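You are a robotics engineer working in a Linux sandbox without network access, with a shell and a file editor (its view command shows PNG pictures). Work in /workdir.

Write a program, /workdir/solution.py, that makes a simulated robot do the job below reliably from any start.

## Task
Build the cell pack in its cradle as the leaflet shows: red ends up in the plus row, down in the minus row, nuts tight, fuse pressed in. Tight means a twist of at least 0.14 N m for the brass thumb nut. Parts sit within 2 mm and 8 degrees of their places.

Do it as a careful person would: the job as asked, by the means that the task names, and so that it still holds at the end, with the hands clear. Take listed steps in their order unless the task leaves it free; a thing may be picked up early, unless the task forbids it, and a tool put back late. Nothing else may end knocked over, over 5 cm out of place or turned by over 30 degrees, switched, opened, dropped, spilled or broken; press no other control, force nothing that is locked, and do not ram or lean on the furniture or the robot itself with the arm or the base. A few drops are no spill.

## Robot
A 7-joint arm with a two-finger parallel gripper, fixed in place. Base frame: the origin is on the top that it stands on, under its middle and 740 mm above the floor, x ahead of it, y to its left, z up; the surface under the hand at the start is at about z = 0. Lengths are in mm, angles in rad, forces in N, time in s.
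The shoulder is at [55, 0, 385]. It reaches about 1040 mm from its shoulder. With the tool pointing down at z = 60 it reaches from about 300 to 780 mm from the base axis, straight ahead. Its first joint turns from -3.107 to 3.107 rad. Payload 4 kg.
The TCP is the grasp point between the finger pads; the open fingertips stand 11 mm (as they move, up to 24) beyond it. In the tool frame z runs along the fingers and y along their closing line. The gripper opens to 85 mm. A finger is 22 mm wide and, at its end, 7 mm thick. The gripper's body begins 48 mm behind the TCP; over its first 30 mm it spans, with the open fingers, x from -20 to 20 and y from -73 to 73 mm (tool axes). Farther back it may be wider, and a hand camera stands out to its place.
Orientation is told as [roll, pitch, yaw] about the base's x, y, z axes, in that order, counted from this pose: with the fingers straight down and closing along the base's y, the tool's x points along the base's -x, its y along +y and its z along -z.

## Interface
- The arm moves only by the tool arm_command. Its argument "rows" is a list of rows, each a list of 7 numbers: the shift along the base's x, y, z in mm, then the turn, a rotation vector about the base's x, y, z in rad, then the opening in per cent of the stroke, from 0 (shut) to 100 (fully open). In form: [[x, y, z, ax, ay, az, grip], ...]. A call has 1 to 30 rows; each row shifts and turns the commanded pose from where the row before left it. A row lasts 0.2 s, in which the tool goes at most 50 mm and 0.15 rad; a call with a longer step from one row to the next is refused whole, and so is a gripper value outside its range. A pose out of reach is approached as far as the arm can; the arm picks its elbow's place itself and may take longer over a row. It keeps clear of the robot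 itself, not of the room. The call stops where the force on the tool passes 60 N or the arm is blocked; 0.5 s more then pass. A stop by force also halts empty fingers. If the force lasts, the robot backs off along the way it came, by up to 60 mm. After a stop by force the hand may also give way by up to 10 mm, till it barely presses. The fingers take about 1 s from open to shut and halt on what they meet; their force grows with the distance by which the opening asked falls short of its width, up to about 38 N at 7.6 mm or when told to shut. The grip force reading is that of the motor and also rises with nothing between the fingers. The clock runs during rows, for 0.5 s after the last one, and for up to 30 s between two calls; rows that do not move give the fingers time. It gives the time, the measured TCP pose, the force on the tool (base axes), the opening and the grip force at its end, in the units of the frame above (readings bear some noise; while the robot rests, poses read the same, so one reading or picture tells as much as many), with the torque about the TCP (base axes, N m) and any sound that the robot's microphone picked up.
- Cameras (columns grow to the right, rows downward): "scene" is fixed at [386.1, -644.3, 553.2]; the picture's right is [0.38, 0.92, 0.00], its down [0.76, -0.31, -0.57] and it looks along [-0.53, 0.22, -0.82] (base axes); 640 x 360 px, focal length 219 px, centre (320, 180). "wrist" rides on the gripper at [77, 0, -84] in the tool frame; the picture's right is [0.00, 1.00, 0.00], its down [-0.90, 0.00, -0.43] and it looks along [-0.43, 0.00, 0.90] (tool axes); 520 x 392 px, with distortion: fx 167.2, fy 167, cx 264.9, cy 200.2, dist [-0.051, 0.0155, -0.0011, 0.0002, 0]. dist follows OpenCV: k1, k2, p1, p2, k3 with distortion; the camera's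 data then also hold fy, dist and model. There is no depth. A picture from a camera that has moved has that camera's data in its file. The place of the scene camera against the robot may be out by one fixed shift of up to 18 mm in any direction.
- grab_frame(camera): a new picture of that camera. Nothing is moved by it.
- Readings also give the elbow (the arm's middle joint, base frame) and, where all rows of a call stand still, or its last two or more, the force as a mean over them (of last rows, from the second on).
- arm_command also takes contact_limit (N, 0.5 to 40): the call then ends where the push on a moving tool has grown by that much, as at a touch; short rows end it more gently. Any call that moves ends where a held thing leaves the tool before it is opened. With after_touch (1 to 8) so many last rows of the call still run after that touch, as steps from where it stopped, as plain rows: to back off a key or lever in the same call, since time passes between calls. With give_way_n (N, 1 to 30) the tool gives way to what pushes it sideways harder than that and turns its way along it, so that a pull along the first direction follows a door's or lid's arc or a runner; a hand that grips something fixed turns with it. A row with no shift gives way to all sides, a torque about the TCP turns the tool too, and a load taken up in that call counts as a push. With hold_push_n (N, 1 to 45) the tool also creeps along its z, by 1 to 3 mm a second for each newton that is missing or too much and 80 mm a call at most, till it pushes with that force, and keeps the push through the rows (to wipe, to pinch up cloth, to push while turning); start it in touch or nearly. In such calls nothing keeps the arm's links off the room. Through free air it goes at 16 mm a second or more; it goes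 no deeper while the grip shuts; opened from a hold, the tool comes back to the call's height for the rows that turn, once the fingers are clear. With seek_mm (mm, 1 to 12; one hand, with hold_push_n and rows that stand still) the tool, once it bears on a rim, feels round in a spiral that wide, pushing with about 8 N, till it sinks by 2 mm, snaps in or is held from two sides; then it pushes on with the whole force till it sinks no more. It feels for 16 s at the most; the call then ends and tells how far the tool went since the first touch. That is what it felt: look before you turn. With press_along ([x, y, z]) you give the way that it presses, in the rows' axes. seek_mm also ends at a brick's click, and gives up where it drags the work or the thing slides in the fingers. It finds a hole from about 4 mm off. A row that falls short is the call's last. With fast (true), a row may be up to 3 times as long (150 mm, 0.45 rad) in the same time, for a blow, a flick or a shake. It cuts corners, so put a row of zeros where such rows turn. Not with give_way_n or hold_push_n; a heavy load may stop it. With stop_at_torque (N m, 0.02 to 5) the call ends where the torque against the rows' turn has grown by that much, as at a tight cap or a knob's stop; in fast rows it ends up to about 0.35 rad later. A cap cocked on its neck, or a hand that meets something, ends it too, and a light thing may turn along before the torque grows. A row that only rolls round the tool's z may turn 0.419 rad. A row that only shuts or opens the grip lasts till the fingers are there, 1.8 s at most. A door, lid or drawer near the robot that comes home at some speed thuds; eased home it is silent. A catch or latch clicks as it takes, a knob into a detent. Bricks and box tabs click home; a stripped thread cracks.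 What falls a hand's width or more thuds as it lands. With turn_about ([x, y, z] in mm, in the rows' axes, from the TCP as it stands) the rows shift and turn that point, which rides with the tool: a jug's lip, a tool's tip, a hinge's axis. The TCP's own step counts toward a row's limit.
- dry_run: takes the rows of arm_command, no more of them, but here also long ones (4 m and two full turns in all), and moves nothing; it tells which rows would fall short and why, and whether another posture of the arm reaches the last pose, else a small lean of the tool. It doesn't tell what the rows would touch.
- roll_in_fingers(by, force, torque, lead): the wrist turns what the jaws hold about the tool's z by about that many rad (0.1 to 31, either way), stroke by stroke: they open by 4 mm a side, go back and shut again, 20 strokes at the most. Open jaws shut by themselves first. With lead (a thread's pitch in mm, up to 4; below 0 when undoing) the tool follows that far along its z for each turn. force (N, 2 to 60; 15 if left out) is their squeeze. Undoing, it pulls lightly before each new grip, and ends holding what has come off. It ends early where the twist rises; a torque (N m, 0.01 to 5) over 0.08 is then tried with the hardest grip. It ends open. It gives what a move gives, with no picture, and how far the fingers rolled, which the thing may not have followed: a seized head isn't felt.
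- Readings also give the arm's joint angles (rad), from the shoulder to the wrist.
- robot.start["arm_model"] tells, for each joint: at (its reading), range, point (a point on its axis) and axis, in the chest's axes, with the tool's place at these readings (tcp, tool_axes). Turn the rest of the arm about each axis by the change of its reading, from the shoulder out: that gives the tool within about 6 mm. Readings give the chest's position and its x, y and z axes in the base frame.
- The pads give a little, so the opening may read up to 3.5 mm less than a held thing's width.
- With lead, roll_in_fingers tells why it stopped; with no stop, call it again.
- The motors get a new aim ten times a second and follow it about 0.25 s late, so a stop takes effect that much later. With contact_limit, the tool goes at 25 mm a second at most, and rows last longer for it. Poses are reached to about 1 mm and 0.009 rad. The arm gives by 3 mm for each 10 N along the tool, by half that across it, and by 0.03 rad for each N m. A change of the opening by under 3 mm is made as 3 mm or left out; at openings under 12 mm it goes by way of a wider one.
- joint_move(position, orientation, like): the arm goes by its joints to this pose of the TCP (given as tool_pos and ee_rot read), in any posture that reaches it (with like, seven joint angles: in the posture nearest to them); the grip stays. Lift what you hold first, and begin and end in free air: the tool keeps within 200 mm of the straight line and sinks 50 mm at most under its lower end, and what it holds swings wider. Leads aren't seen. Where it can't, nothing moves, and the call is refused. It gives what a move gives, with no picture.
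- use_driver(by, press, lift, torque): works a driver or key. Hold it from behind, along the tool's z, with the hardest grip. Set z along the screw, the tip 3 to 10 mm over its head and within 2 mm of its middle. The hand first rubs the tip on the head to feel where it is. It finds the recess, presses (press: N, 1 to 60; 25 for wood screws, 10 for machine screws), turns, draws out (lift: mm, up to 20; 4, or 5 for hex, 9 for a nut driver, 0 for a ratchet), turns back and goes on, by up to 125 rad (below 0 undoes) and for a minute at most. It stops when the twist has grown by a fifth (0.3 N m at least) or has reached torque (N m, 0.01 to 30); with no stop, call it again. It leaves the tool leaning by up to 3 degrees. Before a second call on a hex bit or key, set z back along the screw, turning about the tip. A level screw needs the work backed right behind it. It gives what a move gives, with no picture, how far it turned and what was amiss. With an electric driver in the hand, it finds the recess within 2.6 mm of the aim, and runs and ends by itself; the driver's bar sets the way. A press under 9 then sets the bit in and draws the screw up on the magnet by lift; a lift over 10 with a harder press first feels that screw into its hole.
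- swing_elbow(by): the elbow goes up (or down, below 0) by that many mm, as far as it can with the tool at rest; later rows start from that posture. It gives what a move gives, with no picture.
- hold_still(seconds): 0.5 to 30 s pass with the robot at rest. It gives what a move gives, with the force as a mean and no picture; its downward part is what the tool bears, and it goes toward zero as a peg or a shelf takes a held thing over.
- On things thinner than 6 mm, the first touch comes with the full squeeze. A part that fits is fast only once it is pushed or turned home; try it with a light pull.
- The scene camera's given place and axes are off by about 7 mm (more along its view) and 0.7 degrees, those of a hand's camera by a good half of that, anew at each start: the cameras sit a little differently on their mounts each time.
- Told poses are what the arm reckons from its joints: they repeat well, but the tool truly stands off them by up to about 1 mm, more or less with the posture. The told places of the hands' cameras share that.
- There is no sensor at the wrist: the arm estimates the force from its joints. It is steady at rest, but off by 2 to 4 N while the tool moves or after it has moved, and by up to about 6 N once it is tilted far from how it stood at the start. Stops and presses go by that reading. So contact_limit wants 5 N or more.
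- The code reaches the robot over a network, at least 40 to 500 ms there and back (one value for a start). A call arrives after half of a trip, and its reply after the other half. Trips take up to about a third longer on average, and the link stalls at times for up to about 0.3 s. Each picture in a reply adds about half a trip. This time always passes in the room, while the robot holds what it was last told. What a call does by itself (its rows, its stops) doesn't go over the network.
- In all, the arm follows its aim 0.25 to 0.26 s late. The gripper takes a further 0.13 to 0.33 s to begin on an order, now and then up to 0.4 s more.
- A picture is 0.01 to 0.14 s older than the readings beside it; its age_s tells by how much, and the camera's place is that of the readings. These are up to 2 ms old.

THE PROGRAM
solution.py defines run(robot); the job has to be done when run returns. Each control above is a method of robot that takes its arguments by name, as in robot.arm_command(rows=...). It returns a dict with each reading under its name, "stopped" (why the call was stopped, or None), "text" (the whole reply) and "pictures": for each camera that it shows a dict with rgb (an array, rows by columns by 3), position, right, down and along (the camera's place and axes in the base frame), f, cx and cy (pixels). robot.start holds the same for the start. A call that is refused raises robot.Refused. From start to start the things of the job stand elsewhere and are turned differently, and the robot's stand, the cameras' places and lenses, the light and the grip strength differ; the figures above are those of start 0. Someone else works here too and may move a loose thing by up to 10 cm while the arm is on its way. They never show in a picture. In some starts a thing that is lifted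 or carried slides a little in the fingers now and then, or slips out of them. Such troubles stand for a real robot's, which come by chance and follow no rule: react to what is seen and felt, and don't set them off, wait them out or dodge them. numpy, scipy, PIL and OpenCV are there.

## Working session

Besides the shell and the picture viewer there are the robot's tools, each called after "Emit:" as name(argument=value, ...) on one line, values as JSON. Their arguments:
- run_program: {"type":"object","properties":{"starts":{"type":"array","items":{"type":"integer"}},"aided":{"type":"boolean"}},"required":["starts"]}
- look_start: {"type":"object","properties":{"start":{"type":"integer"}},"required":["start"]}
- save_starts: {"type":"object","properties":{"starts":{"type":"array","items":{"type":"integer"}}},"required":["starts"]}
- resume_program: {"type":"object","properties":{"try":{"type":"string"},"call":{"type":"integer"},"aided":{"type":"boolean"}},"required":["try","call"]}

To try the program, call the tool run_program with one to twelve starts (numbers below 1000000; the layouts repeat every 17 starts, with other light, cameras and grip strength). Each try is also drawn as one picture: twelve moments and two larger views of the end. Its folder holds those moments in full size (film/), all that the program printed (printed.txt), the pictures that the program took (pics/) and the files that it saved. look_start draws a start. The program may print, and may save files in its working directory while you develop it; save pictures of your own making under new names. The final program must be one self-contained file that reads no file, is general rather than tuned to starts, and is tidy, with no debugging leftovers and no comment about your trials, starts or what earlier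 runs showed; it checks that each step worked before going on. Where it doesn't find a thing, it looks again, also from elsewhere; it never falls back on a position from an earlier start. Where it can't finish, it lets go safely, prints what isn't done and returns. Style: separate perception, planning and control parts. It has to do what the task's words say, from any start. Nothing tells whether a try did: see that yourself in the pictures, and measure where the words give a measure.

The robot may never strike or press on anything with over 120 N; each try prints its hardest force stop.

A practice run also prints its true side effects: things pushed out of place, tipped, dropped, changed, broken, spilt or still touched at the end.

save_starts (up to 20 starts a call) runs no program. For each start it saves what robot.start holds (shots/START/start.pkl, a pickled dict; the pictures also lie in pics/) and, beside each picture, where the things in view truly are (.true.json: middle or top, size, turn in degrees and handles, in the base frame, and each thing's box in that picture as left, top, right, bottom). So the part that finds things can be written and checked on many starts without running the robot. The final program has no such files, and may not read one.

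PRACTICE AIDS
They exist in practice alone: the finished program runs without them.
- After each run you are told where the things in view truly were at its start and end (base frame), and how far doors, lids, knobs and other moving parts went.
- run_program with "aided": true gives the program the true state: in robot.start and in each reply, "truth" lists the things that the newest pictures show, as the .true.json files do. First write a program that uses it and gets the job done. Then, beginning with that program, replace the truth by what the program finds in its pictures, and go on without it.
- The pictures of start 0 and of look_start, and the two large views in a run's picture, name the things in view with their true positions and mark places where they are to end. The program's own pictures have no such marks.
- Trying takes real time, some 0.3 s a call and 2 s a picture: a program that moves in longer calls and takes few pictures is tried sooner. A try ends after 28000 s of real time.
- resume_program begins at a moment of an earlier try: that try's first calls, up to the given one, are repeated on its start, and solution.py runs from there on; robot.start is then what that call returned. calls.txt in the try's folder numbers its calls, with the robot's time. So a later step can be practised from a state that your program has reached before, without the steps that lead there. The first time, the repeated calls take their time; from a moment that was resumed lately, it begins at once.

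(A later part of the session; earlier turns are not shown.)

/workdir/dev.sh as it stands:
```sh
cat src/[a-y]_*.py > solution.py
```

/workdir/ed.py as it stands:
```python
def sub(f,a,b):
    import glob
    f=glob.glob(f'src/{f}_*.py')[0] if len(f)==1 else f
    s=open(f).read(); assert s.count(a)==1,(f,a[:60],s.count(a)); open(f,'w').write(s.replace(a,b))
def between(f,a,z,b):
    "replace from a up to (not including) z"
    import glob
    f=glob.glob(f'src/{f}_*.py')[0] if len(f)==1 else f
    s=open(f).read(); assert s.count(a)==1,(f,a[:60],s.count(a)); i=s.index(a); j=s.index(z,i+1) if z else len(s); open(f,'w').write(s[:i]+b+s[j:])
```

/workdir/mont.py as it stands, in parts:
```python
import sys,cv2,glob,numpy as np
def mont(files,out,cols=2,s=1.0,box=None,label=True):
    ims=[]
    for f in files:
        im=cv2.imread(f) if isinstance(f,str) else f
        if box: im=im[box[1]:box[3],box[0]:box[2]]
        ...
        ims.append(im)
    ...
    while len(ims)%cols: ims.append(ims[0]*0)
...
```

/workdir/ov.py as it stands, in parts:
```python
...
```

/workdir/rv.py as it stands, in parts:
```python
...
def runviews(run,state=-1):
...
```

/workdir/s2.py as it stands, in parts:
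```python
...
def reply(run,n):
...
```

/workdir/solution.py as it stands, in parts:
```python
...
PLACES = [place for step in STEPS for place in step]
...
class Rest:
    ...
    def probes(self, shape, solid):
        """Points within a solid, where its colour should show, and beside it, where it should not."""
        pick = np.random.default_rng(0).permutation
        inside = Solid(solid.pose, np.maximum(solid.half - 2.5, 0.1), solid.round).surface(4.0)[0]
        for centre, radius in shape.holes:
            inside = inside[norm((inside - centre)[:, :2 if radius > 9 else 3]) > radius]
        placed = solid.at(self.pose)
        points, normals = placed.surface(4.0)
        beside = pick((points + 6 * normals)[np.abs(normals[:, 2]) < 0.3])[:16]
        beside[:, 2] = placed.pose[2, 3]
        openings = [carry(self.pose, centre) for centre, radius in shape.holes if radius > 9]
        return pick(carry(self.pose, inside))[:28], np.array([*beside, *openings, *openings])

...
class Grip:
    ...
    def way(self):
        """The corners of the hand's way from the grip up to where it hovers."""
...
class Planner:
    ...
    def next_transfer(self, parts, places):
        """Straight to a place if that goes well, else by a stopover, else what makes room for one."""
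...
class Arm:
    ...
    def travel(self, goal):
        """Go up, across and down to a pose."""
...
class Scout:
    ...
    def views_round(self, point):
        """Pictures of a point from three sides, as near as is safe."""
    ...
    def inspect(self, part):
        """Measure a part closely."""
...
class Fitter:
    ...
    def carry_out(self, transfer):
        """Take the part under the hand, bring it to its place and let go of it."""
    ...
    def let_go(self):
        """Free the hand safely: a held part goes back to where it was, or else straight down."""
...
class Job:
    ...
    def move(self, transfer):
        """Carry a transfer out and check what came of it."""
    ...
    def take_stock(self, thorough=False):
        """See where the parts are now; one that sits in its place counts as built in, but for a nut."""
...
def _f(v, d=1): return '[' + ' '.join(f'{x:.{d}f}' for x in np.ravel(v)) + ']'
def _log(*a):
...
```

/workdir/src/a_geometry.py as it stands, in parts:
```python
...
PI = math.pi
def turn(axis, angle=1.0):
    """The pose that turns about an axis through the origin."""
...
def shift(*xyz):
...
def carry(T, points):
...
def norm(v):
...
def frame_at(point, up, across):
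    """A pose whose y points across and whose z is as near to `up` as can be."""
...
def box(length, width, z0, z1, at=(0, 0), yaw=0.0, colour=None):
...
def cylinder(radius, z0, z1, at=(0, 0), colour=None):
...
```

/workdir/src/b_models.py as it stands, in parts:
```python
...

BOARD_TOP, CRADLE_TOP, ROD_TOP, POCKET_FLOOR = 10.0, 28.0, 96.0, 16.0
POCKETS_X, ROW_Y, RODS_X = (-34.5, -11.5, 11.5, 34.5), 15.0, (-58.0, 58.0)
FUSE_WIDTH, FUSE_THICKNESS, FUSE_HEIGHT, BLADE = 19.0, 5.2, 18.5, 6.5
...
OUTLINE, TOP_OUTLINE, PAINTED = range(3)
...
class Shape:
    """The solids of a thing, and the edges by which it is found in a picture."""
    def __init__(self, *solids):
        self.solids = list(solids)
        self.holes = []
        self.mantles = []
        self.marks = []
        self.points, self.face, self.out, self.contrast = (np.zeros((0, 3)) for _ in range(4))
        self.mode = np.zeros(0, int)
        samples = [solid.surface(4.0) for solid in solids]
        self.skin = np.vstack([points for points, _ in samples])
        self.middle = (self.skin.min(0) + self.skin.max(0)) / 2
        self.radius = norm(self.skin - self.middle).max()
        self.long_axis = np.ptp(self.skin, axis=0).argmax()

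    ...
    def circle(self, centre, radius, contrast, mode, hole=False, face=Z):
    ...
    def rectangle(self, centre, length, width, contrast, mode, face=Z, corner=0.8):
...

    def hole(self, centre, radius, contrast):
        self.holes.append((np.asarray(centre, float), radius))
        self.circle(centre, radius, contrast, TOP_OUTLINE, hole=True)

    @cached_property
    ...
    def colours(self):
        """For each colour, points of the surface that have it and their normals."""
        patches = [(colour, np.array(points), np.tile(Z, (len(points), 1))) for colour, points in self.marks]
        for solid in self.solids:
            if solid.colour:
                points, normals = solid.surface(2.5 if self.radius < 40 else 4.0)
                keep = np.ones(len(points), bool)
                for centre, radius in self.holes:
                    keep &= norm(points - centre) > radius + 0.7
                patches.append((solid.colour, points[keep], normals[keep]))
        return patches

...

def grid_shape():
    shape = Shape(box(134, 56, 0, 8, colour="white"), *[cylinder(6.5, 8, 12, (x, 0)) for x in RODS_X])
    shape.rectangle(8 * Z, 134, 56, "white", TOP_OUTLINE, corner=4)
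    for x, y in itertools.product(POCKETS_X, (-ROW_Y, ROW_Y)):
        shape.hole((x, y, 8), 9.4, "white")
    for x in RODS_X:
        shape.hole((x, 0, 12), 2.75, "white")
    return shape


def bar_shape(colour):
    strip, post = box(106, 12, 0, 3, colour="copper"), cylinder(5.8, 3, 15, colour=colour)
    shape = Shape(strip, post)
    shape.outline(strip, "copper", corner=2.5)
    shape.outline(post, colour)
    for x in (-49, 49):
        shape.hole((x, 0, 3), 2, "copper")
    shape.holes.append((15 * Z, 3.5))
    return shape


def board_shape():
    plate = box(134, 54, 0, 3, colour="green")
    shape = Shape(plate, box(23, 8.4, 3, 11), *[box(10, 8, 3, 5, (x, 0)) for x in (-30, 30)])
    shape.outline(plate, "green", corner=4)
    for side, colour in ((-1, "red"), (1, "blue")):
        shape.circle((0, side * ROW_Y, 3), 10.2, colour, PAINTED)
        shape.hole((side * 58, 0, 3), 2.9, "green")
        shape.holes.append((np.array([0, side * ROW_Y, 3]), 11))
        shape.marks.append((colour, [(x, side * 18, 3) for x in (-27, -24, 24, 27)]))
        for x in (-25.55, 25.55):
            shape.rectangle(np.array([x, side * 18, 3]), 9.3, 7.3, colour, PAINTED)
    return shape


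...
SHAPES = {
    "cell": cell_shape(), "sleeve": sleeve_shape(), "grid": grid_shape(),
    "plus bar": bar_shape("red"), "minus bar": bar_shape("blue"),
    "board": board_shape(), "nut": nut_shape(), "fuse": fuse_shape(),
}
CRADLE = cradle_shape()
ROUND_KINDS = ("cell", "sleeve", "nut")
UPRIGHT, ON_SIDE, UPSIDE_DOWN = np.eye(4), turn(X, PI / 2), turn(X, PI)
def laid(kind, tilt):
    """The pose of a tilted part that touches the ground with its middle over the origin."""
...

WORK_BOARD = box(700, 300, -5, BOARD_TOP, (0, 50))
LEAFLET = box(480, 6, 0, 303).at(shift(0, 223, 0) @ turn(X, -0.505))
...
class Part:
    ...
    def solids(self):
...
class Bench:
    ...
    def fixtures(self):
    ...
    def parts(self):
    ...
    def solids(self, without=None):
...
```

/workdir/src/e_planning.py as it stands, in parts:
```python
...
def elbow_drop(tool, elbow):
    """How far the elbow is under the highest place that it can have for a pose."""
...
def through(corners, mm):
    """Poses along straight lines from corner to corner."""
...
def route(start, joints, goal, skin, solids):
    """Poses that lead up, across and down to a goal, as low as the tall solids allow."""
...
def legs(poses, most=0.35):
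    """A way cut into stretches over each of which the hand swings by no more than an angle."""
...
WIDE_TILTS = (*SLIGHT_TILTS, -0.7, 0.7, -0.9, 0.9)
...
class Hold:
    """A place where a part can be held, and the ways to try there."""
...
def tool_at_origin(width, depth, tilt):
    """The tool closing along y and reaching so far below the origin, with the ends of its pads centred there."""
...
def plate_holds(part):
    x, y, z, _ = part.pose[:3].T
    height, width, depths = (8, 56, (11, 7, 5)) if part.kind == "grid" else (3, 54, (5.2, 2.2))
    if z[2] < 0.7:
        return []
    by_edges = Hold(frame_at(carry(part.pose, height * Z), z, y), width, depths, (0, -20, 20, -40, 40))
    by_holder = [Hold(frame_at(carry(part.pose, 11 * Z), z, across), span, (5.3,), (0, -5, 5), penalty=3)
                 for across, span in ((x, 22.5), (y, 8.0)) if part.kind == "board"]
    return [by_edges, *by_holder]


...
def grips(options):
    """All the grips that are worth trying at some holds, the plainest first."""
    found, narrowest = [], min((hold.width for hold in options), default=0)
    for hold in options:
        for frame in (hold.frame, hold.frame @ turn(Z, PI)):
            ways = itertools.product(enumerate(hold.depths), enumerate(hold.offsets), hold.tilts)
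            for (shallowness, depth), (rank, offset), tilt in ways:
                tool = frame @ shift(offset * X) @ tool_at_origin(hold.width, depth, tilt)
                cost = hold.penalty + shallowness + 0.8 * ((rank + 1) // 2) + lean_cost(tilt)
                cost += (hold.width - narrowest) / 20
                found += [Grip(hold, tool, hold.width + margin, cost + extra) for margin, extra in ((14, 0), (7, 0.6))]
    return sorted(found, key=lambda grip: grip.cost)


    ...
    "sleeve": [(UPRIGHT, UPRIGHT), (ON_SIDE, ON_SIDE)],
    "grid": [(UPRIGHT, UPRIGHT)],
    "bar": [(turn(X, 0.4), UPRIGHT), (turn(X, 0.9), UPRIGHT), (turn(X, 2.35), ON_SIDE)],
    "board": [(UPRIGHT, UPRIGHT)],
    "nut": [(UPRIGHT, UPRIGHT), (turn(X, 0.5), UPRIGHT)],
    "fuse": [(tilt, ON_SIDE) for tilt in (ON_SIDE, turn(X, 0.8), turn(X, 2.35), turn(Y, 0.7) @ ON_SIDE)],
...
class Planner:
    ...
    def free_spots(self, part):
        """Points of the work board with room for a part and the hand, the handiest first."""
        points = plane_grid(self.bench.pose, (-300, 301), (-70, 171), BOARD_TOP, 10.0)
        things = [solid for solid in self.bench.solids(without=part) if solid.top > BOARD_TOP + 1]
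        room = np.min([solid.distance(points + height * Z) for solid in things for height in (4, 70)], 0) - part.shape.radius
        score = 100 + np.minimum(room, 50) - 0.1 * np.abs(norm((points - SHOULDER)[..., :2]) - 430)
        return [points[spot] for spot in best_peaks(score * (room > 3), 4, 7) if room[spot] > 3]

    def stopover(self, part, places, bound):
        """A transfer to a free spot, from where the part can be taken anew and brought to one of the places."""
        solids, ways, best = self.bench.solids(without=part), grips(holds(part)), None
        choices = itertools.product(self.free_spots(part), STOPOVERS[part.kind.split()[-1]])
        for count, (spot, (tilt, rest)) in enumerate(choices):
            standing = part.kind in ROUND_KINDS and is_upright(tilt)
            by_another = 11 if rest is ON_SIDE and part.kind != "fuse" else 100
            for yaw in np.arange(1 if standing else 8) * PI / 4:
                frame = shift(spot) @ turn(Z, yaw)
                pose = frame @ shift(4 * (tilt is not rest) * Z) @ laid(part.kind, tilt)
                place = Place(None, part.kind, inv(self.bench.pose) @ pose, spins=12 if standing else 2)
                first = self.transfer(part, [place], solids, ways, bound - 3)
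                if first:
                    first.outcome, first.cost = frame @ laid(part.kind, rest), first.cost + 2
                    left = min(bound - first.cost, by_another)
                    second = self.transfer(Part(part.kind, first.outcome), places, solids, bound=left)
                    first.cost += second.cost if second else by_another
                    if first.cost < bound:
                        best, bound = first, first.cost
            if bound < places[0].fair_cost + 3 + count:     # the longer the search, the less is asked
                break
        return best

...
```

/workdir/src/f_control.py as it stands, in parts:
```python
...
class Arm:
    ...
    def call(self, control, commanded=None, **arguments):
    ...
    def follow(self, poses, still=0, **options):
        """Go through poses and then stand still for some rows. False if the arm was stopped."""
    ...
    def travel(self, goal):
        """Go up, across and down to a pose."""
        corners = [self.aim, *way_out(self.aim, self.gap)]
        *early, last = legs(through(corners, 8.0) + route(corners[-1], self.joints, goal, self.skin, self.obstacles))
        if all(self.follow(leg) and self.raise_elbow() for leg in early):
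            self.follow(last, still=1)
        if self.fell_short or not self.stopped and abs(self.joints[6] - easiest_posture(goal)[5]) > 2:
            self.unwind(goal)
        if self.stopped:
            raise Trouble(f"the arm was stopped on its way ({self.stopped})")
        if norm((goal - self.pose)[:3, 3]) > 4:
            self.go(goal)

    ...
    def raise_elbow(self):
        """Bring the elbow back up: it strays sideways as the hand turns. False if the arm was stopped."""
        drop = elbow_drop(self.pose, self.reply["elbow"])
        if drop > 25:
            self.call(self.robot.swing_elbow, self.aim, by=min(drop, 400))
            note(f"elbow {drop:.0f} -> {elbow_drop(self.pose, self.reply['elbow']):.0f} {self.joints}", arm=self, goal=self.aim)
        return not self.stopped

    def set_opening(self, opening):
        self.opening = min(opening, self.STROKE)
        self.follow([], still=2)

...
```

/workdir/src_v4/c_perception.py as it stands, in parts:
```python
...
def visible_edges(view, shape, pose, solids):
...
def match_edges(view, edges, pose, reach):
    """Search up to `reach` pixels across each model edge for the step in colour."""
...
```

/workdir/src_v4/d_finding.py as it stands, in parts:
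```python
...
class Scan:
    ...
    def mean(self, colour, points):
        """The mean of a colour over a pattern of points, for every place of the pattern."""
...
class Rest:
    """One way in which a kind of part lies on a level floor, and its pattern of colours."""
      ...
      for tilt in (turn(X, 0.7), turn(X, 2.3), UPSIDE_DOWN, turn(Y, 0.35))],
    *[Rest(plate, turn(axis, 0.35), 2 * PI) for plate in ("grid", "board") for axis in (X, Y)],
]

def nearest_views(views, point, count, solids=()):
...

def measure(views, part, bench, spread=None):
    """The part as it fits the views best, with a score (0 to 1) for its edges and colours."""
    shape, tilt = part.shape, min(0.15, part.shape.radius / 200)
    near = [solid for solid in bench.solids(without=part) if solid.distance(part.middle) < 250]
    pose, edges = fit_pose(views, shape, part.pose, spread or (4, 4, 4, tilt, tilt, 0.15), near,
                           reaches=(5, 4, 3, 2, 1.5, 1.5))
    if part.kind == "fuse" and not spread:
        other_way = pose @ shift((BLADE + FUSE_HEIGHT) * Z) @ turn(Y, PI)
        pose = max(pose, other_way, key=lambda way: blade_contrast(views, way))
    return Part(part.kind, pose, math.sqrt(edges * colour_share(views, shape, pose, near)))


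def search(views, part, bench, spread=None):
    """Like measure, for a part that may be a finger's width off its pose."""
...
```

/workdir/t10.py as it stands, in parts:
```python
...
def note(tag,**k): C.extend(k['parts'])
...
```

```bash
cd /workdir; for s in 7 12; do echo == $s; grep -v "^$" runs/025_start$s/log.txt | grep -E "^(PLAN|TROUBLE|DROP|STOCK|unwind|joint|inspect)" | sed -n '9,$p' | cut -c1-190; done
```

```text
== 7
PLAN sleeve 1 [672.0 189.9 32.0] cost 1.01 tilt 0.00 0.00 twist -0.02 -0.77 #125
DROP sleeve 24 of 355
TROUBLE dropped sleeve [322.5 255.5 155.4]  F[-0.2 -2.2 -0.6] Tz 0.0 gap 24.8 t 256.6 #130 
STOCK 8 sleeve[-131 -81 32] z[0.00 -0.00 1.00] 86 sleeve[68 43 16] z[0.99 0.11 0.00] 85
inspect score 0.86 [0.2 -0.2 -0.5][-2 -23 4]
PLAN sleeve 2 [250.2 174.6 32.0] cost 1.72 tilt 0.14 0.14 twist -0.00 -0.45 #153
inspect score 0.86 [0.3 -0.1 -0.4][1 -23 0]
PLAN STAGE sleeve [450.0 298.0 16.3] cost 16.33 tilt 0.17 1.40 twist -0.39 -0.15 #173
unwind [-52.5 68.4 96.8][-26 227 226] row 1 F[1.4 -1.6 5.7] Tz 0.58 gap 85.2 t 393.1 #192 {'out of reach, approached as far as the arm can': 'row 1'}
TROUBLE a move was refused (it found no way there; nothing moved) [8.5 481.1 355.3]  F[0.6 -2.4 5.6] Tz 0.56 gap 85.2 t 396.9 #194 
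unwind [-121.7 155.6 280.3][-71 191 661] row 1 F[0.1 -0.7 6.3] Tz 0.3 gap 85.2 t 401.0 #197 {'out of reach, approached as far as the arm can': 'row 1'}
jointmove [0.3 -0.5 -0.3][-0 -2 -6]  F[-0.2 1.5 0.2] Tz 0.13 gap 85.2 t 410.2 #199 
STOCK 9 sleeve[-302 167 32] z[-0.00 -0.00 1.00] 81
PLAN sleeve 1 [79.2 423.4 32.0] cost 1.03 tilt 0.00 0.00 twist -0.12 -0.77 #215
DROP sleeve 23 of 296
TROUBLE dropped sleeve [322.8 255.2 156.4]  F[-1.6 -1.8 0.6] Tz 0.09 gap 24.5 t 453.7 #220 {'heard': 'thud'}
STOCK 9 sleeve[-120 9 16] z[0.35 -0.94 -0.00] 80
inspect score 0.85 [0.3 0.1 -0.7][-40 -17 8]
PLAN STAGE sleeve [261.2 265.3 16.3] cost 2.98 tilt 0.00 0.00 twist -0.56 0.41 #260
inspect score 0.81 [-0.0 0.0 -0.3][-45 -25 3]
PLAN STAGE sleeve [81.3 426.2 16.3] cost 10.23 tilt 0.52 1.05 twist -0.46 -2.74 #278
inspect score 0.87 [-0.5 0.9 -0.3][5 0 -64]
PLAN sleeve 1 [80.9 427.1 32.0] cost 1.01 tilt 0.00 0.00 twist -0.02 -0.77 #302
inspect score 0.97 [0.4 0.1 0.5][2 -3 -0]
PLAN grid [414.5 382.2 22.1] cost 1.27 tilt 0.11 0.00 twist 0.06 -0.67 #323
DROP grid 53 of 130
TROUBLE dropped grid [389.4 275.9 137.3]  F[-1.8 -1.7 1.1] Tz 0.04 gap 68.3 t 684.0 #328 
STOCK 10 grid[25 71 27] z[0.15 0.06 0.99] 90
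inspect score 0.93 [-0.4 0.0 1.1][33 15 -1]
PLAN grid [405.9 326.3 27.1] cost 2.13 tilt 0.17 0.00 twist -0.26 -0.64 #351
DROP grid 30 of 83
TROUBLE dropped grid [400.5 255.4 124.3]  F[-0.7 -0.7 0.5] Tz 0.09 gap 68.3 t 743.2 #357 
STOCK 10 grid[0 56 25] z[0.00 0.33 0.94] 87
inspect score 0.93 [-0.3 -0.3 0.3][1 -0 -1]
TROUBLE no grid is seen where the fingers can get at it [381.3 311.8 127.3]  F[0.9 -1.2 0.3] Tz -0.1 gap 85.2 t 783.6 #381 
STOCK 10 grid[-0 56 25] z[0.00 0.34 0.94] 93
inspect score 0.93 [-0.0 -0.3 -0.0][10 1 -1]
TROUBLE no grid is seen where the fingers can get at it [381.1 310.9 127.2]  F[-0.3 0.5 0.0] Tz 0.06 gap 85.2 t 855.8 #421 
STOCK 10 grid[-0 56 25] z[0.00 0.35 0.94] 93
inspect score 0.93 [0.1 -0.3 -0.1][14 2 -1]
TROUBLE no grid is seen where the fingers can get at it [380.8 311.4 126.9]  F[-0.4 -0.7 0.8] Tz 0.01 gap 85.2 t 928.0 #461 
== 12
PLAN sleeve 1 [598.4 125.0 22.0] cost 1.01 tilt 0.00 0.00 twist 0.01 -0.77 #124
DROP sleeve 6 of 306
TROUBLE dropped sleeve [321.0 255.8 156.0]  F[0.3 -0.7 -0.1] Tz 0.11 gap 24.8 t 242.7 #129 
STOCK 8 sleeve[-124 -99 32] z[-0.00 0.00 1.00] 84 sleeve[16 86 16] z[0.45 0.89 0.00] 74
inspect score 0.75 [0.4 0.0 -0.6][32 -35 -9]
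PLAN sleeve 2 [255.4 156.2 32.0] cost 1.72 tilt 0.14 0.14 twist -0.00 -0.45 #152
inspect score 0.76 [-0.0 -0.1 -0.6][2 -111 -9]
PLAN STAGE sleeve [395.9 341.5 16.3] cost 10.16 tilt 0.52 1.05 twist 0.16 -2.74 #175
inspect score 0.88 [-1.1 0.4 -0.4][1 5 -64]
PLAN sleeve 1 [78.5 425.7 32.0] cost 1.01 tilt 0.00 0.00 twist -0.02 -0.77 #198
DROP sleeve 74 of 296
TROUBLE dropped sleeve [315.1 265.0 167.4]  F[-0.1 0.7 -1.5] Tz 0.13 gap 24.8 t 396.8 #204 {'heard': 'thud'}
STOCK 9 sleeve[-133 84 32] z[-0.00 0.00 1.00] 81
PLAN sleeve 1 [246.8 339.0 32.0] cost 1.02 tilt 0.00 0.00 twist 0.04 -0.77 #221
inspect score 0.92 [0.2 0.2 0.2][-0 3 -1]
PLAN grid [374.7 430.1 16.0] cost 2.04 tilt 0.00 0.00 twist -0.98 -0.67 #242
DROP grid 79 of 175
TROUBLE dropped grid [379.2 254.8 136.0]  F[0.5 -1.0 -1.5] Tz -0.06 gap 68.4 t 488.6 #248 {'heard': 'thud'}
STOCK 10 grid[8 113 23] z[0.00 -0.00 1.00] 89
inspect score 0.95 [0.1 -0.1 0.1][3 3 -1]
PLAN grid [387.9 368.1 23.3] cost 0.88 tilt 0.00 0.00 twist -0.87 -0.67 #271
DROP grid 99 of 113
TROUBLE dropped grid [382.9 273.4 136.9]  F[0.7 -1.0 0.1] Tz 0.07 gap 68.0 t 545.7 #277 
STOCK 10 grid[7 92 21] z[0.03 -0.11 0.99] 88
inspect score 0.92 [0.1 -0.1 0.2][11 1 -1]
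PLAN grid [386.9 347.2 21.5] cost 5.53 tilt 0.48 0.44 twist -0.29 -0.34 #300
inspect score 0.84 [0.1 -0.2 -0.1][-15 7 -0]
PLAN plus bar [220.7 355.0 17.5] cost 3.20 tilt 0.00 0.00 twist -0.04 0.40 #322
DROP plus bar 26 of 196
TROUBLE dropped plus bar [379.8 240.6 136.0]  F[0.0 0.0 0.7] Tz 0.15 gap 24.5 t 644.2 #327 {'heard': 'thud'}
STOCK 11 plus bar[-53 53 16] z[-0.20 0.98 -0.00] 77
inspect score 0.78 [0.0 -0.4 0.5][-105 -5 -1]
PLAN STAGE plus bar [326.4 308.2 16.0] cost 10.42 tilt 0.14 1.03 twist 0.60 -2.79 #351
inspect score 0.80 [-2.8 2.5 0.5][-22 -33 1]
PLAN plus bar [76.8 417.8 17.5] cost 2.24 tilt 0.00 0.00 twist -0.74 -0.64 #373
inspect score 0.82 [0.2 -0.4 0.4][6 9 -1]
PLAN minus bar [239.7 426.9 17.5] cost 2.11 tilt 0.00 0.00 twist -0.53 -0.70 #392
DROP minus bar 46 of 210
TROUBLE dropped minus bar [379.4 270.2 131.5]  F[0.3 0.5 -0.6] Tz 0.12 gap 23.8 t 786.0 #397 {'heard': 'thud'}
STOCK 12 minus bar[-48 89 18] z[0.00 0.00 1.00] 73
inspect score 0.86 [0.3 -0.4 0.4][-10 3 -2]
PLAN minus bar [331.8 344.5 17.5] cost 3.06 tilt 0.00 0.00 twist -0.63 -0.70 #421
DROP minus bar 70 of 88
TROUBLE dropped minus bar [378.8 270.4 148.0]  F[0.6 0.6 -0.2] Tz 0.12 gap 23.8 t 843.6 #427 {'heard': 'thud'}
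STOCK 12 minus bar[-49 91 18] z[0.00 -0.00 1.00] 73
inspect score 0.86 [0.1 -0.2 0.3][-13 1 -1]
PLAN minus bar [330.2 345.9 17.5] cost 3.06 tilt 0.00 0.00 twist -0.64 -0.70 #450
inspect score 0.91 [0.0 0.0 -0.3][-1 5 -4]
PLAN board [554.8 384.9 22.2] cost 3.59 tilt 0.00 0.00 twist -0.75 -0.67 #469
DROP board 32 of 218
TROUBLE dropped board [379.6 255.5 124.2]  F[1.9 -1.4 0.3] Tz 0.11 gap 66.2 t 936.9 #474 
STOCK 13 board[65 71 19] z[-0.01 0.06 1.00] 81
inspect score 0.89 [-0.0 0.0 0.3][-2 3 -2]
PLAN board [444.5 326.1 17.2] cost 4.32 tilt 0.06 0.00 twist 0.63 0.90 #498
DROP board 37 of 97
TROUBLE dropped board [379.8 255.0 134.1]  F[0.4 -0.9 -0.4] Tz 0.12 gap 34.9 t 996.1 #504 
STOCK 13 
TROUBLE no board is seen where the fingers can get at it [243.3 193.7 189.8]  F[1.6 0.1 -0.6] Tz 0.1 gap 85.3 t 1057.7 #539 
STOCK 13 
TROUBLE no board is seen where the fingers can get at it [243.7 193.6 190.0]  F[0.9 0.8 -0.3] Tz 0.13 gap 85.3 t 1119.8 #573 
STOCK 13 
TROUBLE no board is seen where the fingers can get at it [243.1 193.1 190.2]  F[-0.5 -0.6 -1.0] Tz 0.11 gap 85.3 t 1181.4 #607 
```

```bash
cd /workdir; cat t9.py | head -20; python t9.py 025_start12 453 321 16 505 540 170 && cp v/a.png v/b.png; python t9.py 025_start7 380 311 25 358 381 170; python mont.py v/a.png v/b.png -c 1 >/dev/null; python -c "
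from PIL import Image; print(Image.open('v/a.png').size)"
```

```text
# t9.py RUN x y z lo hi [size]: crops round a point from the nearest views between calls lo..hi
from rv import *
run=sys.argv[1]; p=np.array(list(map(float,sys.argv[2:5]))); lo,hi=map(int,sys.argv[5:7]); size=float(sys.argv[7]) if len(sys.argv)>7 else 70
cam,V,b,S=runviews(run)
vs=nearest_views([v for n,v in V.items() if lo<=n<=hi],p,6); ims=[]
for v in vs:
    u=v.project(p); r=size*167/norm(v.eye-p); k=330/(2*r); M=np.array([[k,0,165-k*u[0]],[0,k,165-k*u[1]]])
    ims.append(cv2.warpAffine(np.clip(v.image(),0,255).astype(np.uint8)[:,:,::-1].copy(),M,(330,330),flags=cv2.INTER_CUBIC))
mont(ims,'v/a.png',3)
(990, 1320)
```

View /workdir/v/a.png

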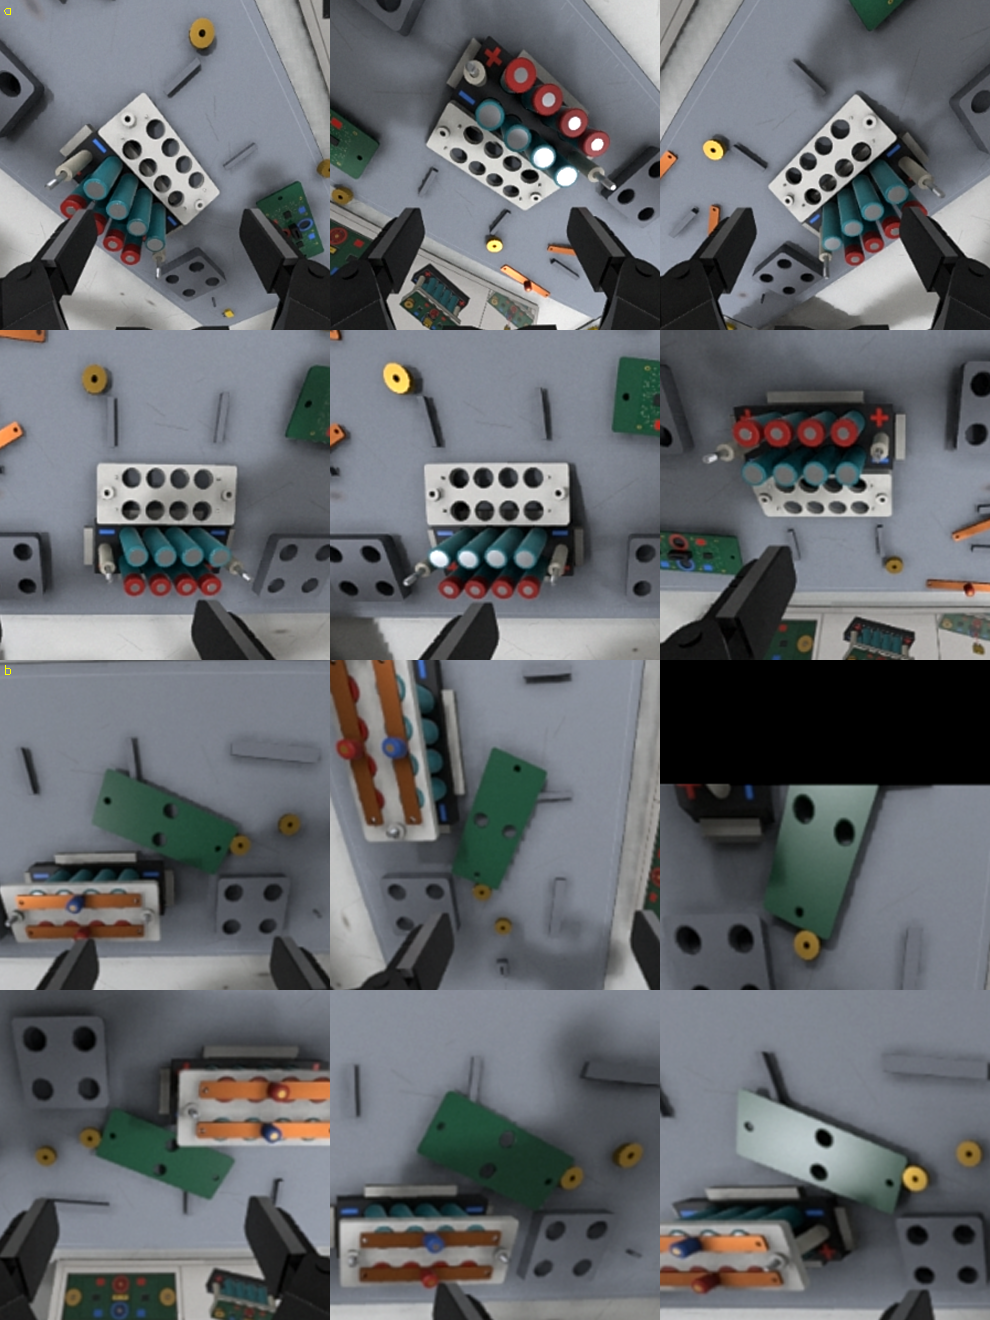

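```bash
cd /workdir; cat > p.py <<'EOF'
from ed import *
between('f','''        """Bring the elbow back up''','''    def set_opening''','''        """Bring the elbow back up, as far as it goes: it strays sideways as the hand turns."""
        drop = elbow_drop(self.pose, self.reply["elbow"])
        if drop > 25:
            self.call(self.robot.swing_elbow, self.aim, by=min(drop, 400))
            note(f"elbow {drop:.0f} -> {elbow_drop(self.pose, self.reply['elbow']):.0f} {self.joints}", arm=self, goal=self.aim)

''')
sub('f','''        *early, last = legs(through(corners, 8.0) + route(corners[-1], self.joints, goal, self.skin, self.obstacles))
        if all(self.follow(leg) and self.raise_elbow() for leg in early):
            self.follow(last, still=1)
''','''        *early, last = legs(through(corners, 8.0) + route(corners[-1], self.joints, goal, self.skin, self.obstacles))
        for leg in early:
            if not self.follow(leg):
                break
            self.raise_elbow()
        else:
            self.follow(last, still=1)
''')
between('e','''    if z[2] < 0.7:
        return []''','''    by_holder =''','''    if z[2] < -0.7:     # by an end and leaning outward, so that the hand can turn it over
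        return [Hold(frame_at(carry(part.pose, end * 58 * X), -z, -end * y), width, (depths[0] + 4, *depths), (0, 4),
                     (0.95, 0.8)) for end in (-1, 1)]
    if z[2] < 0.7:
        return []
    by_edges = Hold(frame_at(carry(part.pose, height * Z), z, y), width, depths, (0, -20, 20, -40, 40, -58, 58), WIDE_TILTS)
''')
between('e','''        for frame in (hold.frame, hold.frame @ turn(Z, PI)):''','''                cost = hold.penalty''','''        for side in (1, -1):
            ways = itertools.product(enumerate(hold.depths), enumerate(hold.offsets), hold.tilts)
            for (shallowness, depth), (rank, offset), tilt in ways:
                frame = hold.frame @ shift(offset * X) @ turn(Z, PI * (side < 0))
                tool = frame @ tool_at_origin(hold.width, depth, side * tilt)
''')
sub('e','''    "grid": [(UPRIGHT, UPRIGHT)],
''','''    "grid": [(UPRIGHT, UPRIGHT), (turn(Y, 1.1), UPRIGHT)],
''')
sub('e','''    "board": [(UPRIGHT, UPRIGHT)],
''','''    "board": [(UPRIGHT, UPRIGHT), (turn(Y, 1.1), UPRIGHT), (turn(Y, -1.1), UPRIGHT)],
''')
sub('e','''                pose = frame @ shift(4 * (tilt is not rest) * Z) @ laid(part.kind, tilt)
''','''                pose = frame @ shift(4 * (tilt is not rest) * Z) @ tipped(part.kind, tilt, rest)
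''')
sub('b','''WORK_BOARD = box''','''def tipped(kind, tilt, rest):
    """The pose from which a tilted part falls over its lowest edge to lie as laid(kind, rest)."""
    pose, skin = laid(kind, tilt), SHAPES[kind].skin
    edge = skin[carry(pose, skin)[:, 2] < 0.1].mean(0)
    return shift(carry(laid(kind, rest) - pose, edge) * (1, 1, 0)) @ pose


WORK_BOARD = box''')
sub('e','''        things = [solid for solid in self.bench.solids(without=part) if solid.top > BOARD_TOP + 1]
''','''        things = [solid for solid in self.bench.solids(without=part) if solid.top > BOARD_TOP + 1
                  and not (part.kind in PLATE_KINDS and is_rail(solid))]
''')
sub('b','''ROUND_KINDS = ("cell", "sleeve", "nut")''','''ROUND_KINDS, PLATE_KINDS = ("cell", "sleeve", "nut"), ("grid", "board")''')
sub('d','''    *[Rest(plate, turn(axis, 0.35), 2 * PI) for plate in ("grid", "board") for axis in (X, Y)],
''','''    *[Rest(plate, turn(axis, 0.35), 2 * PI) for plate in PLATE_KINDS for axis in (X, Y)],
    *[Rest("board", turn(axis, roll) @ UPSIDE_DOWN, 2 * PI) for axis, roll in ((X, 0), (X, 0.35), (Y, 0.35))],
''')
EOF
python p.py; python - <<'EOF'
from ed import *
sub('e','''        things = [solid for solid in self.bench.solids(without=part) if solid.top > BOARD_TOP + 1
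                  and not (part.kind in PLATE_KINDS and is_rail(solid))]
''','''        flat = RAIL_TOP if part.kind in PLATE_KINDS else BOARD_TOP      # a plate may come to lie on rails
        things = [solid for solid in self.bench.fixtures() if solid.top > flat + 1]
        things += [solid for other in self.bench.parts() if other is not part for solid in other.solids()]
''')
sub('b','''BOARD_TOP, CRADLE_TOP, ROD_TOP, POCKET_FLOOR = 10.0, 28.0, 96.0, 16.0''','''BOARD_TOP, RAIL_TOP, CRADLE_TOP, ROD_TOP, POCKET_FLOOR = 10.0, 17.0, 28.0, 96.0, 16.0''')
EOF
cat t10.py; timeout 200 python t10.py 025_start12 505 539 board 1
```

```text
# t10.py RUN lo hi : find_parts on the views between calls lo..hi
from rv import *
run=sys.argv[1]; lo,hi=map(int,sys.argv[2:4])
cam,V,b,S=runviews(run); st=[s for s in S if s['call']>=hi][0] if any(s['call']>=hi for s in S) else S[-1]
b.built={n:Part(*p) for n,p in st['built'].items()}
vs=[v for n,v in V.items() if lo<=n<=hi]; C=[]
def note(tag,**k): C.extend(k['parts'])
import t1; t1.note=note
t=time.time(); b.loose=find_parts(vs,b,Counter(p.kind for p in b.open_places(PLACES))); print(len(vs),'views %.0fs'%(time.time()-t))
for p in b.loose: print(p.kind,p.middle.round(1),'%.2f'%p.score,'z',p.pose[:3,2].round(2))
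if len(sys.argv)>4:
    k=sys.argv[4]
    for p in sorted([p for p in C if p.kind==k],key=lambda p:-p.score)[:6]: print('  cand',p.middle.round(1),'%.2f'%p.score,'z',p.pose[:3,2].round(2))
    step=[s for s in STEPS if s[0].kind==k and b.open_places(s)][0]; t=time.time()
    for parts in parts_for(b.open_places(step),b):
        tr=Planner(b).next_transfer(parts,b.open_places(step))
        if tr: print('plan',tr.part.kind,tr.place.name,'%.1f'%tr.cost,'w',tr.grip.hold.width,tr.grip.hold.slack,'z',tr.grip.tool[:3,2].round(2),tr.release[:3,2].round(2),'to',tr.target[:3,3].round(),tr.target[:3,2].round(2),'%.0fs'%(time.time()-t)); break
    if len(sys.argv)>5:
        from tdbg import why
        p=[p for p in b.loose if p.kind==k][0]; why(p,b,holds(p)); why(p,b,rough_holds(p))
16 views 8s
nut [575.6 320.5  15. ] 0.89 z [-0. -0.  1.]
nut [527.6 300.6  15. ] 0.87 z [0. 0. 1.]
board [452.8 321.3  15.5] 0.79 z [ 0. -0. -1.]
  cand [452.8 321.3  15. ] 0.79 z [-0.02 -0.03 -1.  ]
  cand [452.9 321.3  15.1] 0.77 z [-0.02 -0.02 -1.  ]
  cand [452.6 321.2  15.9] 0.73 z [-0.03 -0.02 -1.  ]
  cand [452.9 321.4  15.2] 0.71 z [-0.02 -0.02 -1.  ]
  cand [452.8 321.3  15.2] 0.69 z [-0.02 -0.02 -1.  ]
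  cand [452.8 321.3  15.2] 0.69 z [-0.02 -0.02 -1.  ]
plan board None 15.8 w 54 4.0 z [ 0.65 -0.3  -0.7 ] [-0.95  0.   -0.32] to [223. 375.  74.] [-0.89  0.    0.45] 2s
  (54, 'ok') 33
  (54, 'strain') 24
  (54, 'self/hover') 18
  (54, 'hit', (380.0, 255.0, -25.0), 0) 8
  (54, 'hit', (545.0, 230.0, 18.0), 0) 6
  (54, 'hit', (380.0, 305.0, 2.0), 0) 4
  (54, 'hit', (625.0, 220.0, 16.0), 0) 3
   (np.float64(3.6), [0.65, -0.3, -0.7], [0.41, 0.91, -0.0], [394.0, 348.0, 34.0])
   (np.float64(4.0), [0.65, -0.3, -0.7], [0.41, 0.91, -0.0], [394.0, 348.0, 38.0])
   (np.float64(4.2), [0.65, -0.3, -0.7], [0.41, 0.91, -0.0], [390.0, 350.0, 34.0])
   (np.float64(4.5), [0.65, -0.3, -0.7], [0.41, 0.91, -0.0], [394.0, 348.0, 34.0])
  (np.float64(65.0), 'hit', (380.0, 255.0, 19.0), 0) 408
  (np.float64(62.0), 'self/hover') 325
  (np.float64(54.0), 'hit', (380.0, 255.0, 19.0), 0) 278
  (np.float64(66.5), 'hit', (380.0, 255.0, 19.0), 0) 248
  (np.float64(66.5), 'self/hover') 234
  (np.float64(62.0), 'hit', (391.0, 270.0, 53.0), 0) 234
  (np.float64(54.0), 'ok') 226
  (np.float64(66.5), 'hit', (380.0, 255.0, 17.0), 0) 216
  (np.float64(54.0), 'hit', (391.0, 270.0, 53.0), 0) 190
  (np.float64(62.0), 'hit', (545.0, 230.0, 18.0), 0) 190
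  (np.float64(54.0), 'self/hover') 130
  (np.float64(54.0), 'hit', (380.0, 255.0, 76.0), 0) 120
   (np.float64(1.5), [-0.0, 0.0, -1.0], [-0.41, -0.91, 0.0], [504.0, 298.0, 39.0])
   (np.float64(1.7), [-0.13, 0.06, -0.99], [-0.41, -0.91, 0.0], [503.0, 299.0, 40.0])
   (np.float64(1.7), [0.0, -0.0, -1.0], [0.41, 0.91, 0.0], [504.0, 298.0, 39.0])
   (np.float64(2.2), [-0.0, 0.0, -1.0], [-0.41, -0.91, 0.0], [499.0, 300.0, 39.0])
```

```bash
cd /workdir; cat > p.py <<'EOF'
from ed import *
between('b','''def grid_shape():''','''def bar_shape''','''def grid_shape():
    shape = Shape(box(134, 56, 0, 8, colour="white"), *[cylinder(6.5, 8, 12, (x, 0)) for x in RODS_X])
    for face, height, boss in ((Z, 8, 12), (-Z, 0, 0)):
        shape.rectangle(height * Z, 134, 56, "white", TOP_OUTLINE, face, corner=4)
        for x, y in itertools.product(POCKETS_X, (-ROW_Y, ROW_Y)):
            shape.hole((x, y, height), 9.4, "white", face)
        for x in RODS_X:
            shape.hole((x, 0, boss), 2.75, "white", face)
    return shape


''')
sub('b','''    def hole(self, centre, radius, contrast):
        self.holes.append((np.asarray(centre, float), radius))
        self.circle(centre, radius, contrast, TOP_OUTLINE, hole=True)
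''','''    def hole(self, centre, radius, contrast, face=Z):
        self.holes.append((np.asarray(centre, float), radius))
        self.circle(centre, radius, contrast, TOP_OUTLINE, hole=True, face=face)
''')
sub('b','''        self.marks = []
''','''        self.marks, self.marks_below = [], []
''')
sub('b','''        patches = [(colour, np.array(points), np.tile(Z, (len(points), 1))) for colour, points in self.marks]
''','''        patches = [(colour, np.array(points), np.tile(face, (len(points), 1)))
                   for face, marks in ((Z, self.marks), (-Z, self.marks_below)) for colour, points in marks]
''')
sub('b','''        for x in (-25.55, 25.55):
''','''        shape.marks_below.append(("green", [(x, side * 18, 0) for x in (-27, -24, 24, 27)]))
        for x in (-25.55, 25.55):
''')
sub('d','''def measure(views, part, bench, spread=None):''','''def bore_contrast(views, pose):
    """How clearly the rims of a grid's bores show; on its upper side they stand proud."""
    total = 0.0
    for view in views:
        edges = visible_edges(view, SHAPES["grid"], pose, ())
        bores = norm(np.abs(edges[0][:, :2]) - (RODS_X[1], 0)) < 3
        if bores.any():
            matches = match_edges(view, [column[bores] for column in edges], pose, 1.5)
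            total += matches.strengths @ np.exp(-matches.misses ** 2)
    return total


# Parts that look much the same turned over, and what tells the two ways apart.
LOOK_ALIKES = {"fuse": (shift((BLADE + FUSE_HEIGHT) * Z) @ turn(Y, PI), blade_contrast),
               "grid": (shift(8 * Z) @ UPSIDE_DOWN, bore_contrast)}


def measure(views, part, bench, spread=None):''')
between('d','''    if part.kind == "fuse" and not spread:''','''    return Part(part.kind, pose, math.sqrt''','''    if part.kind in LOOK_ALIKES and not spread:
        over, evidence = LOOK_ALIKES[part.kind]
        pose = max(pose, pose @ over, key=lambda way: evidence(views, way))
''')
EOF
python p.py; cat rv.py; cat > t19.py <<'EOF'
from rv import *
import glob,re
for d in sorted(glob.glob('runs/02[0-5]*')):
    try: L=open(d+'/log.txt').read().split('\n')
    except: continue
    P=[(np.array(re.search(r'\[(.*?)\]',l)[1].split(),float),int(l.split('#')[1])) for l in L if l.startswith('PLAN grid')]
    if not P: continue
    cam,V,b,S=runviews(d[5:])
    for mid,n in P:
        st=[s for s in S if s['call']<=n][-1]; g=[Part(*p) for p in st['loose'] if p[0]=='grid'][0]; b.built={k:Part(*p) for k,p in st['built'].items()}
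        out=[]
        for vs in ([v for k,v in V.items() if st['call']<k<=n][-3:], nearest_views([v for k,v in V.items() if k<=st['call']][-(16 if n!=P[0][1] else 999):][:(14 if n==P[0][1] else 99)],g.middle,6)):
            m=measure(vs,g,b,(4,4,4,.15,.15,.15)); out.append('%.2f up %.0f down %.0f'%(m.score,bore_contrast(vs,m.pose),bore_contrast(vs,m.pose@LOOK_ALIKES['grid'][0])))
        print(d[5:],n,out,flush=True)
EOF
timeout 250 python t19.py
```

```text
# helpers to rebuild Views from a dev run
from ov import *
import pickle
def loadall(f):
    f=open(f,'rb'); S=[]
    try:
        while 1: S.append(pickle.load(f))
    except EOFError: return S
def runviews(run,state=-1):
    d=glob.glob(f'runs/{run}*')[0]; S=loadall(d+'/states.pkl'); st=S[state]
    cam=Camera(); cam.mount_error,cam.gains=st['mount'],st['gains']
    b=Bench(st['pose'],[Part(*p) for p in st['loose']],{n:Part(*p) for n,p in st['built'].items()})
    fs=sorted(glob.glob(d+'/pics/*wrist*.png')); L=loadall(d+'/views.pkl'); V={}
    fs=fs[len(fs)-len(L):]
    for f,(n,told,tool,gap,*tr) in zip(fs,L):
        V[n]=View(load(f),cam,tool,gap); V[n].file=f; V[n].truth=tr[0] if tr else None
    return cam,V,b,S
def ortho(v,frame,xs,ys,z,k=12):
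    P=plane_grid(frame,xs,ys,z,1/k); u=v.project(P).astype(np.float32)
    return np.clip(cv2.remap(v.image(),u,None,cv2.INTER_CUBIC),0,255).astype(np.uint8)[::-1,:,::-1].copy()
020_start19 159 ['0.95 up 2565 down 843', '0.95 up 5212 down 2395']
020_start25 161 ['0.94 up 2578 down 831', '0.95 up 5262 down 2250']
020_start27 162 ['0.95 up 2457 down 1106', '0.94 up 3169 down 747']
020_start30 159 ['0.92 up 1925 down 700', '0.96 up 3465 down 1274']
020_start31 162 ['0.89 up 2180 down 872', '0.91 up 4267 down 1198']
020_start33 237 ['0.95 up 2683 down 1197', '0.95 up 4219 down 2077']
021_start34 158 ['0.92 up 2138 down 504', '0.93 up 4453 down 1587']
021_start34 185 ['0.89 up 2008 down 389', '0.92 up 4322 down 1593']
021_start37 519 ['0.93 up 2389 down 931', '0.95 up 5135 down 1877']
021_start40 159 ['0.97 up 3068 down 958', '0.96 up 4536 down 1950']
021_start41 159 ['0.95 up 2054 down 478', '0.94 up 3579 down 1729']
021_start43 160 ['0.94 up 1995 down 812', '0.94 up 3847 down 562']
021_start45 160 ['0.95 up 3325 down 975', '0.95 up 6132 down 2845']
021_start46 178 ['0.94 up 2408 down 893', '0.93 up 3921 down 656']
021_start46 207 ['0.93 up 2333 down 858', '0.89 up 4055 down 1289']
022_start35 181 ['0.91 up 1073 down 407', '0.91 up 2252 down 309']
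022_start37 196 ['0.30 up 340 down 52', '0.95 up 5188 down 1744']
022_start37 414 ['0.23 up 4 down 2', '0.52 up 28 down 35']
022_start37 460 ['0.29 up 8 down 2', '0.40 up 58 down 39']
022_start37 599 ['0.25 up 8 down 4', '0.40 up 63 down 27']
022_start37 723 ['0.11 up 4 down 2', '0.43 up 36 down 38']
022_start37 862 ['0.32 up 447 down 55', '0.41 up 31 down 16']
022_start37 1046 ['0.00 up 137 down 61', '0.34 up 53 down 35']
022_start37 1096 ['0.18 up 2 down 3', '0.46 up 29 down 22']
022_start37 1146 ['0.22 up 9 down 2', '0.50 up 42 down 30']
022_start37 1196 ['0.00 up 74 down 54', '0.28 up 40 down 19']
022_start37 1416 ['0.00 up 1 down 3', '0.36 up 20 down 22']
022_start37 1466 ['0.00 up 4 down 0', '0.34 up 256 down 34']
022_start37 1516 ['0.20 up 152 down 35', '0.37 up 19 down 34']
022_start37 1739 ['0.23 up 100 down 13', '0.33 up 239 down 31']
022_start37 1788 ['0.28 up 1 down 2', '0.31 up 22 down 27']
022_start37 1936 ['0.27 up 23 down 4', '0.39 up 48 down 38']
022_start37 1982 ['0.11 up 2 down 5', '0.35 up 23 down 23']
022_start38 160 ['0.95 up 1447 down 408', '0.96 up 2863 down 1085']
022_start46 157 ['0.94 up 2406 down 842', '0.94 up 3924 down 649']
025_start12 242 ['0.92 up 2074 down 821', '0.95 up 3362 down 757']
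025_start12 271 ['0.95 up 2242 down 793', '0.20 up 88 down 108']
025_start12 300 ['0.92 up 1985 down 514', '0.61 up 1514 down 898']
025_start7 323 ['0.97 up 2941 down 694', '0.96 up 4695 down 1616']
025_start7 351 ['0.94 up 2347 down 466', '0.39 up 46 down 16']
```

```bash
cd /workdir; python - <<'EOF'
from ed import *
sub('d','np.array([*beside, *openings, *openings])','np.array([*beside, *openings])')
EOF
cat > x4.py <<'EOF'

def _build(self):
    b, sc, arm = self.bench, self.scout, self.scout.arm
    def show(tag, kind):
        _log(tag, [(p.kind, _f(p.middle), _f(p.pose[:3, 2], 2), '%.2f' % p.score) for p in b.loose if p.kind == kind])
    for kind, h in (('board', 3), ('grid', 8)):
        places = [p for p in PLACES if p.kind == kind]
        for stage in (0, 1):
            try:
                part = [p for p in b.loose if p.kind == kind][0]
                sc.inspect(part); show('BEFORE', kind)
                if stage == 0: part.pose = part.pose @ shift(h * Z) @ UPSIDE_DOWN
                if part.pose[2, 2] > 0: break
                tr = self.planner.next_transfer([part], places); note('plan', transfer=tr)
                if stage == 0:
                    arm.opening = tr.grip.opening; arm.raise_elbow(); arm.travel(tr.grip.way[-1])
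                    self.fitter.carry_out(tr); b.loose.append(Part(kind, tr.outcome))
                else: self.move(tr)
                show('EXPECT', kind); sc.views_round(b.loose[-1].middle)
            except Trouble as t:
                note('trouble', trouble=t, arm=arm); self.fitter.let_go()
            self.take_stock(); show('FOUND', kind)
Job.build = _build
EOF
sh dev.sh; cat x4.py >> solution.py; python -c "import solution"
```

```text
(no output)
```

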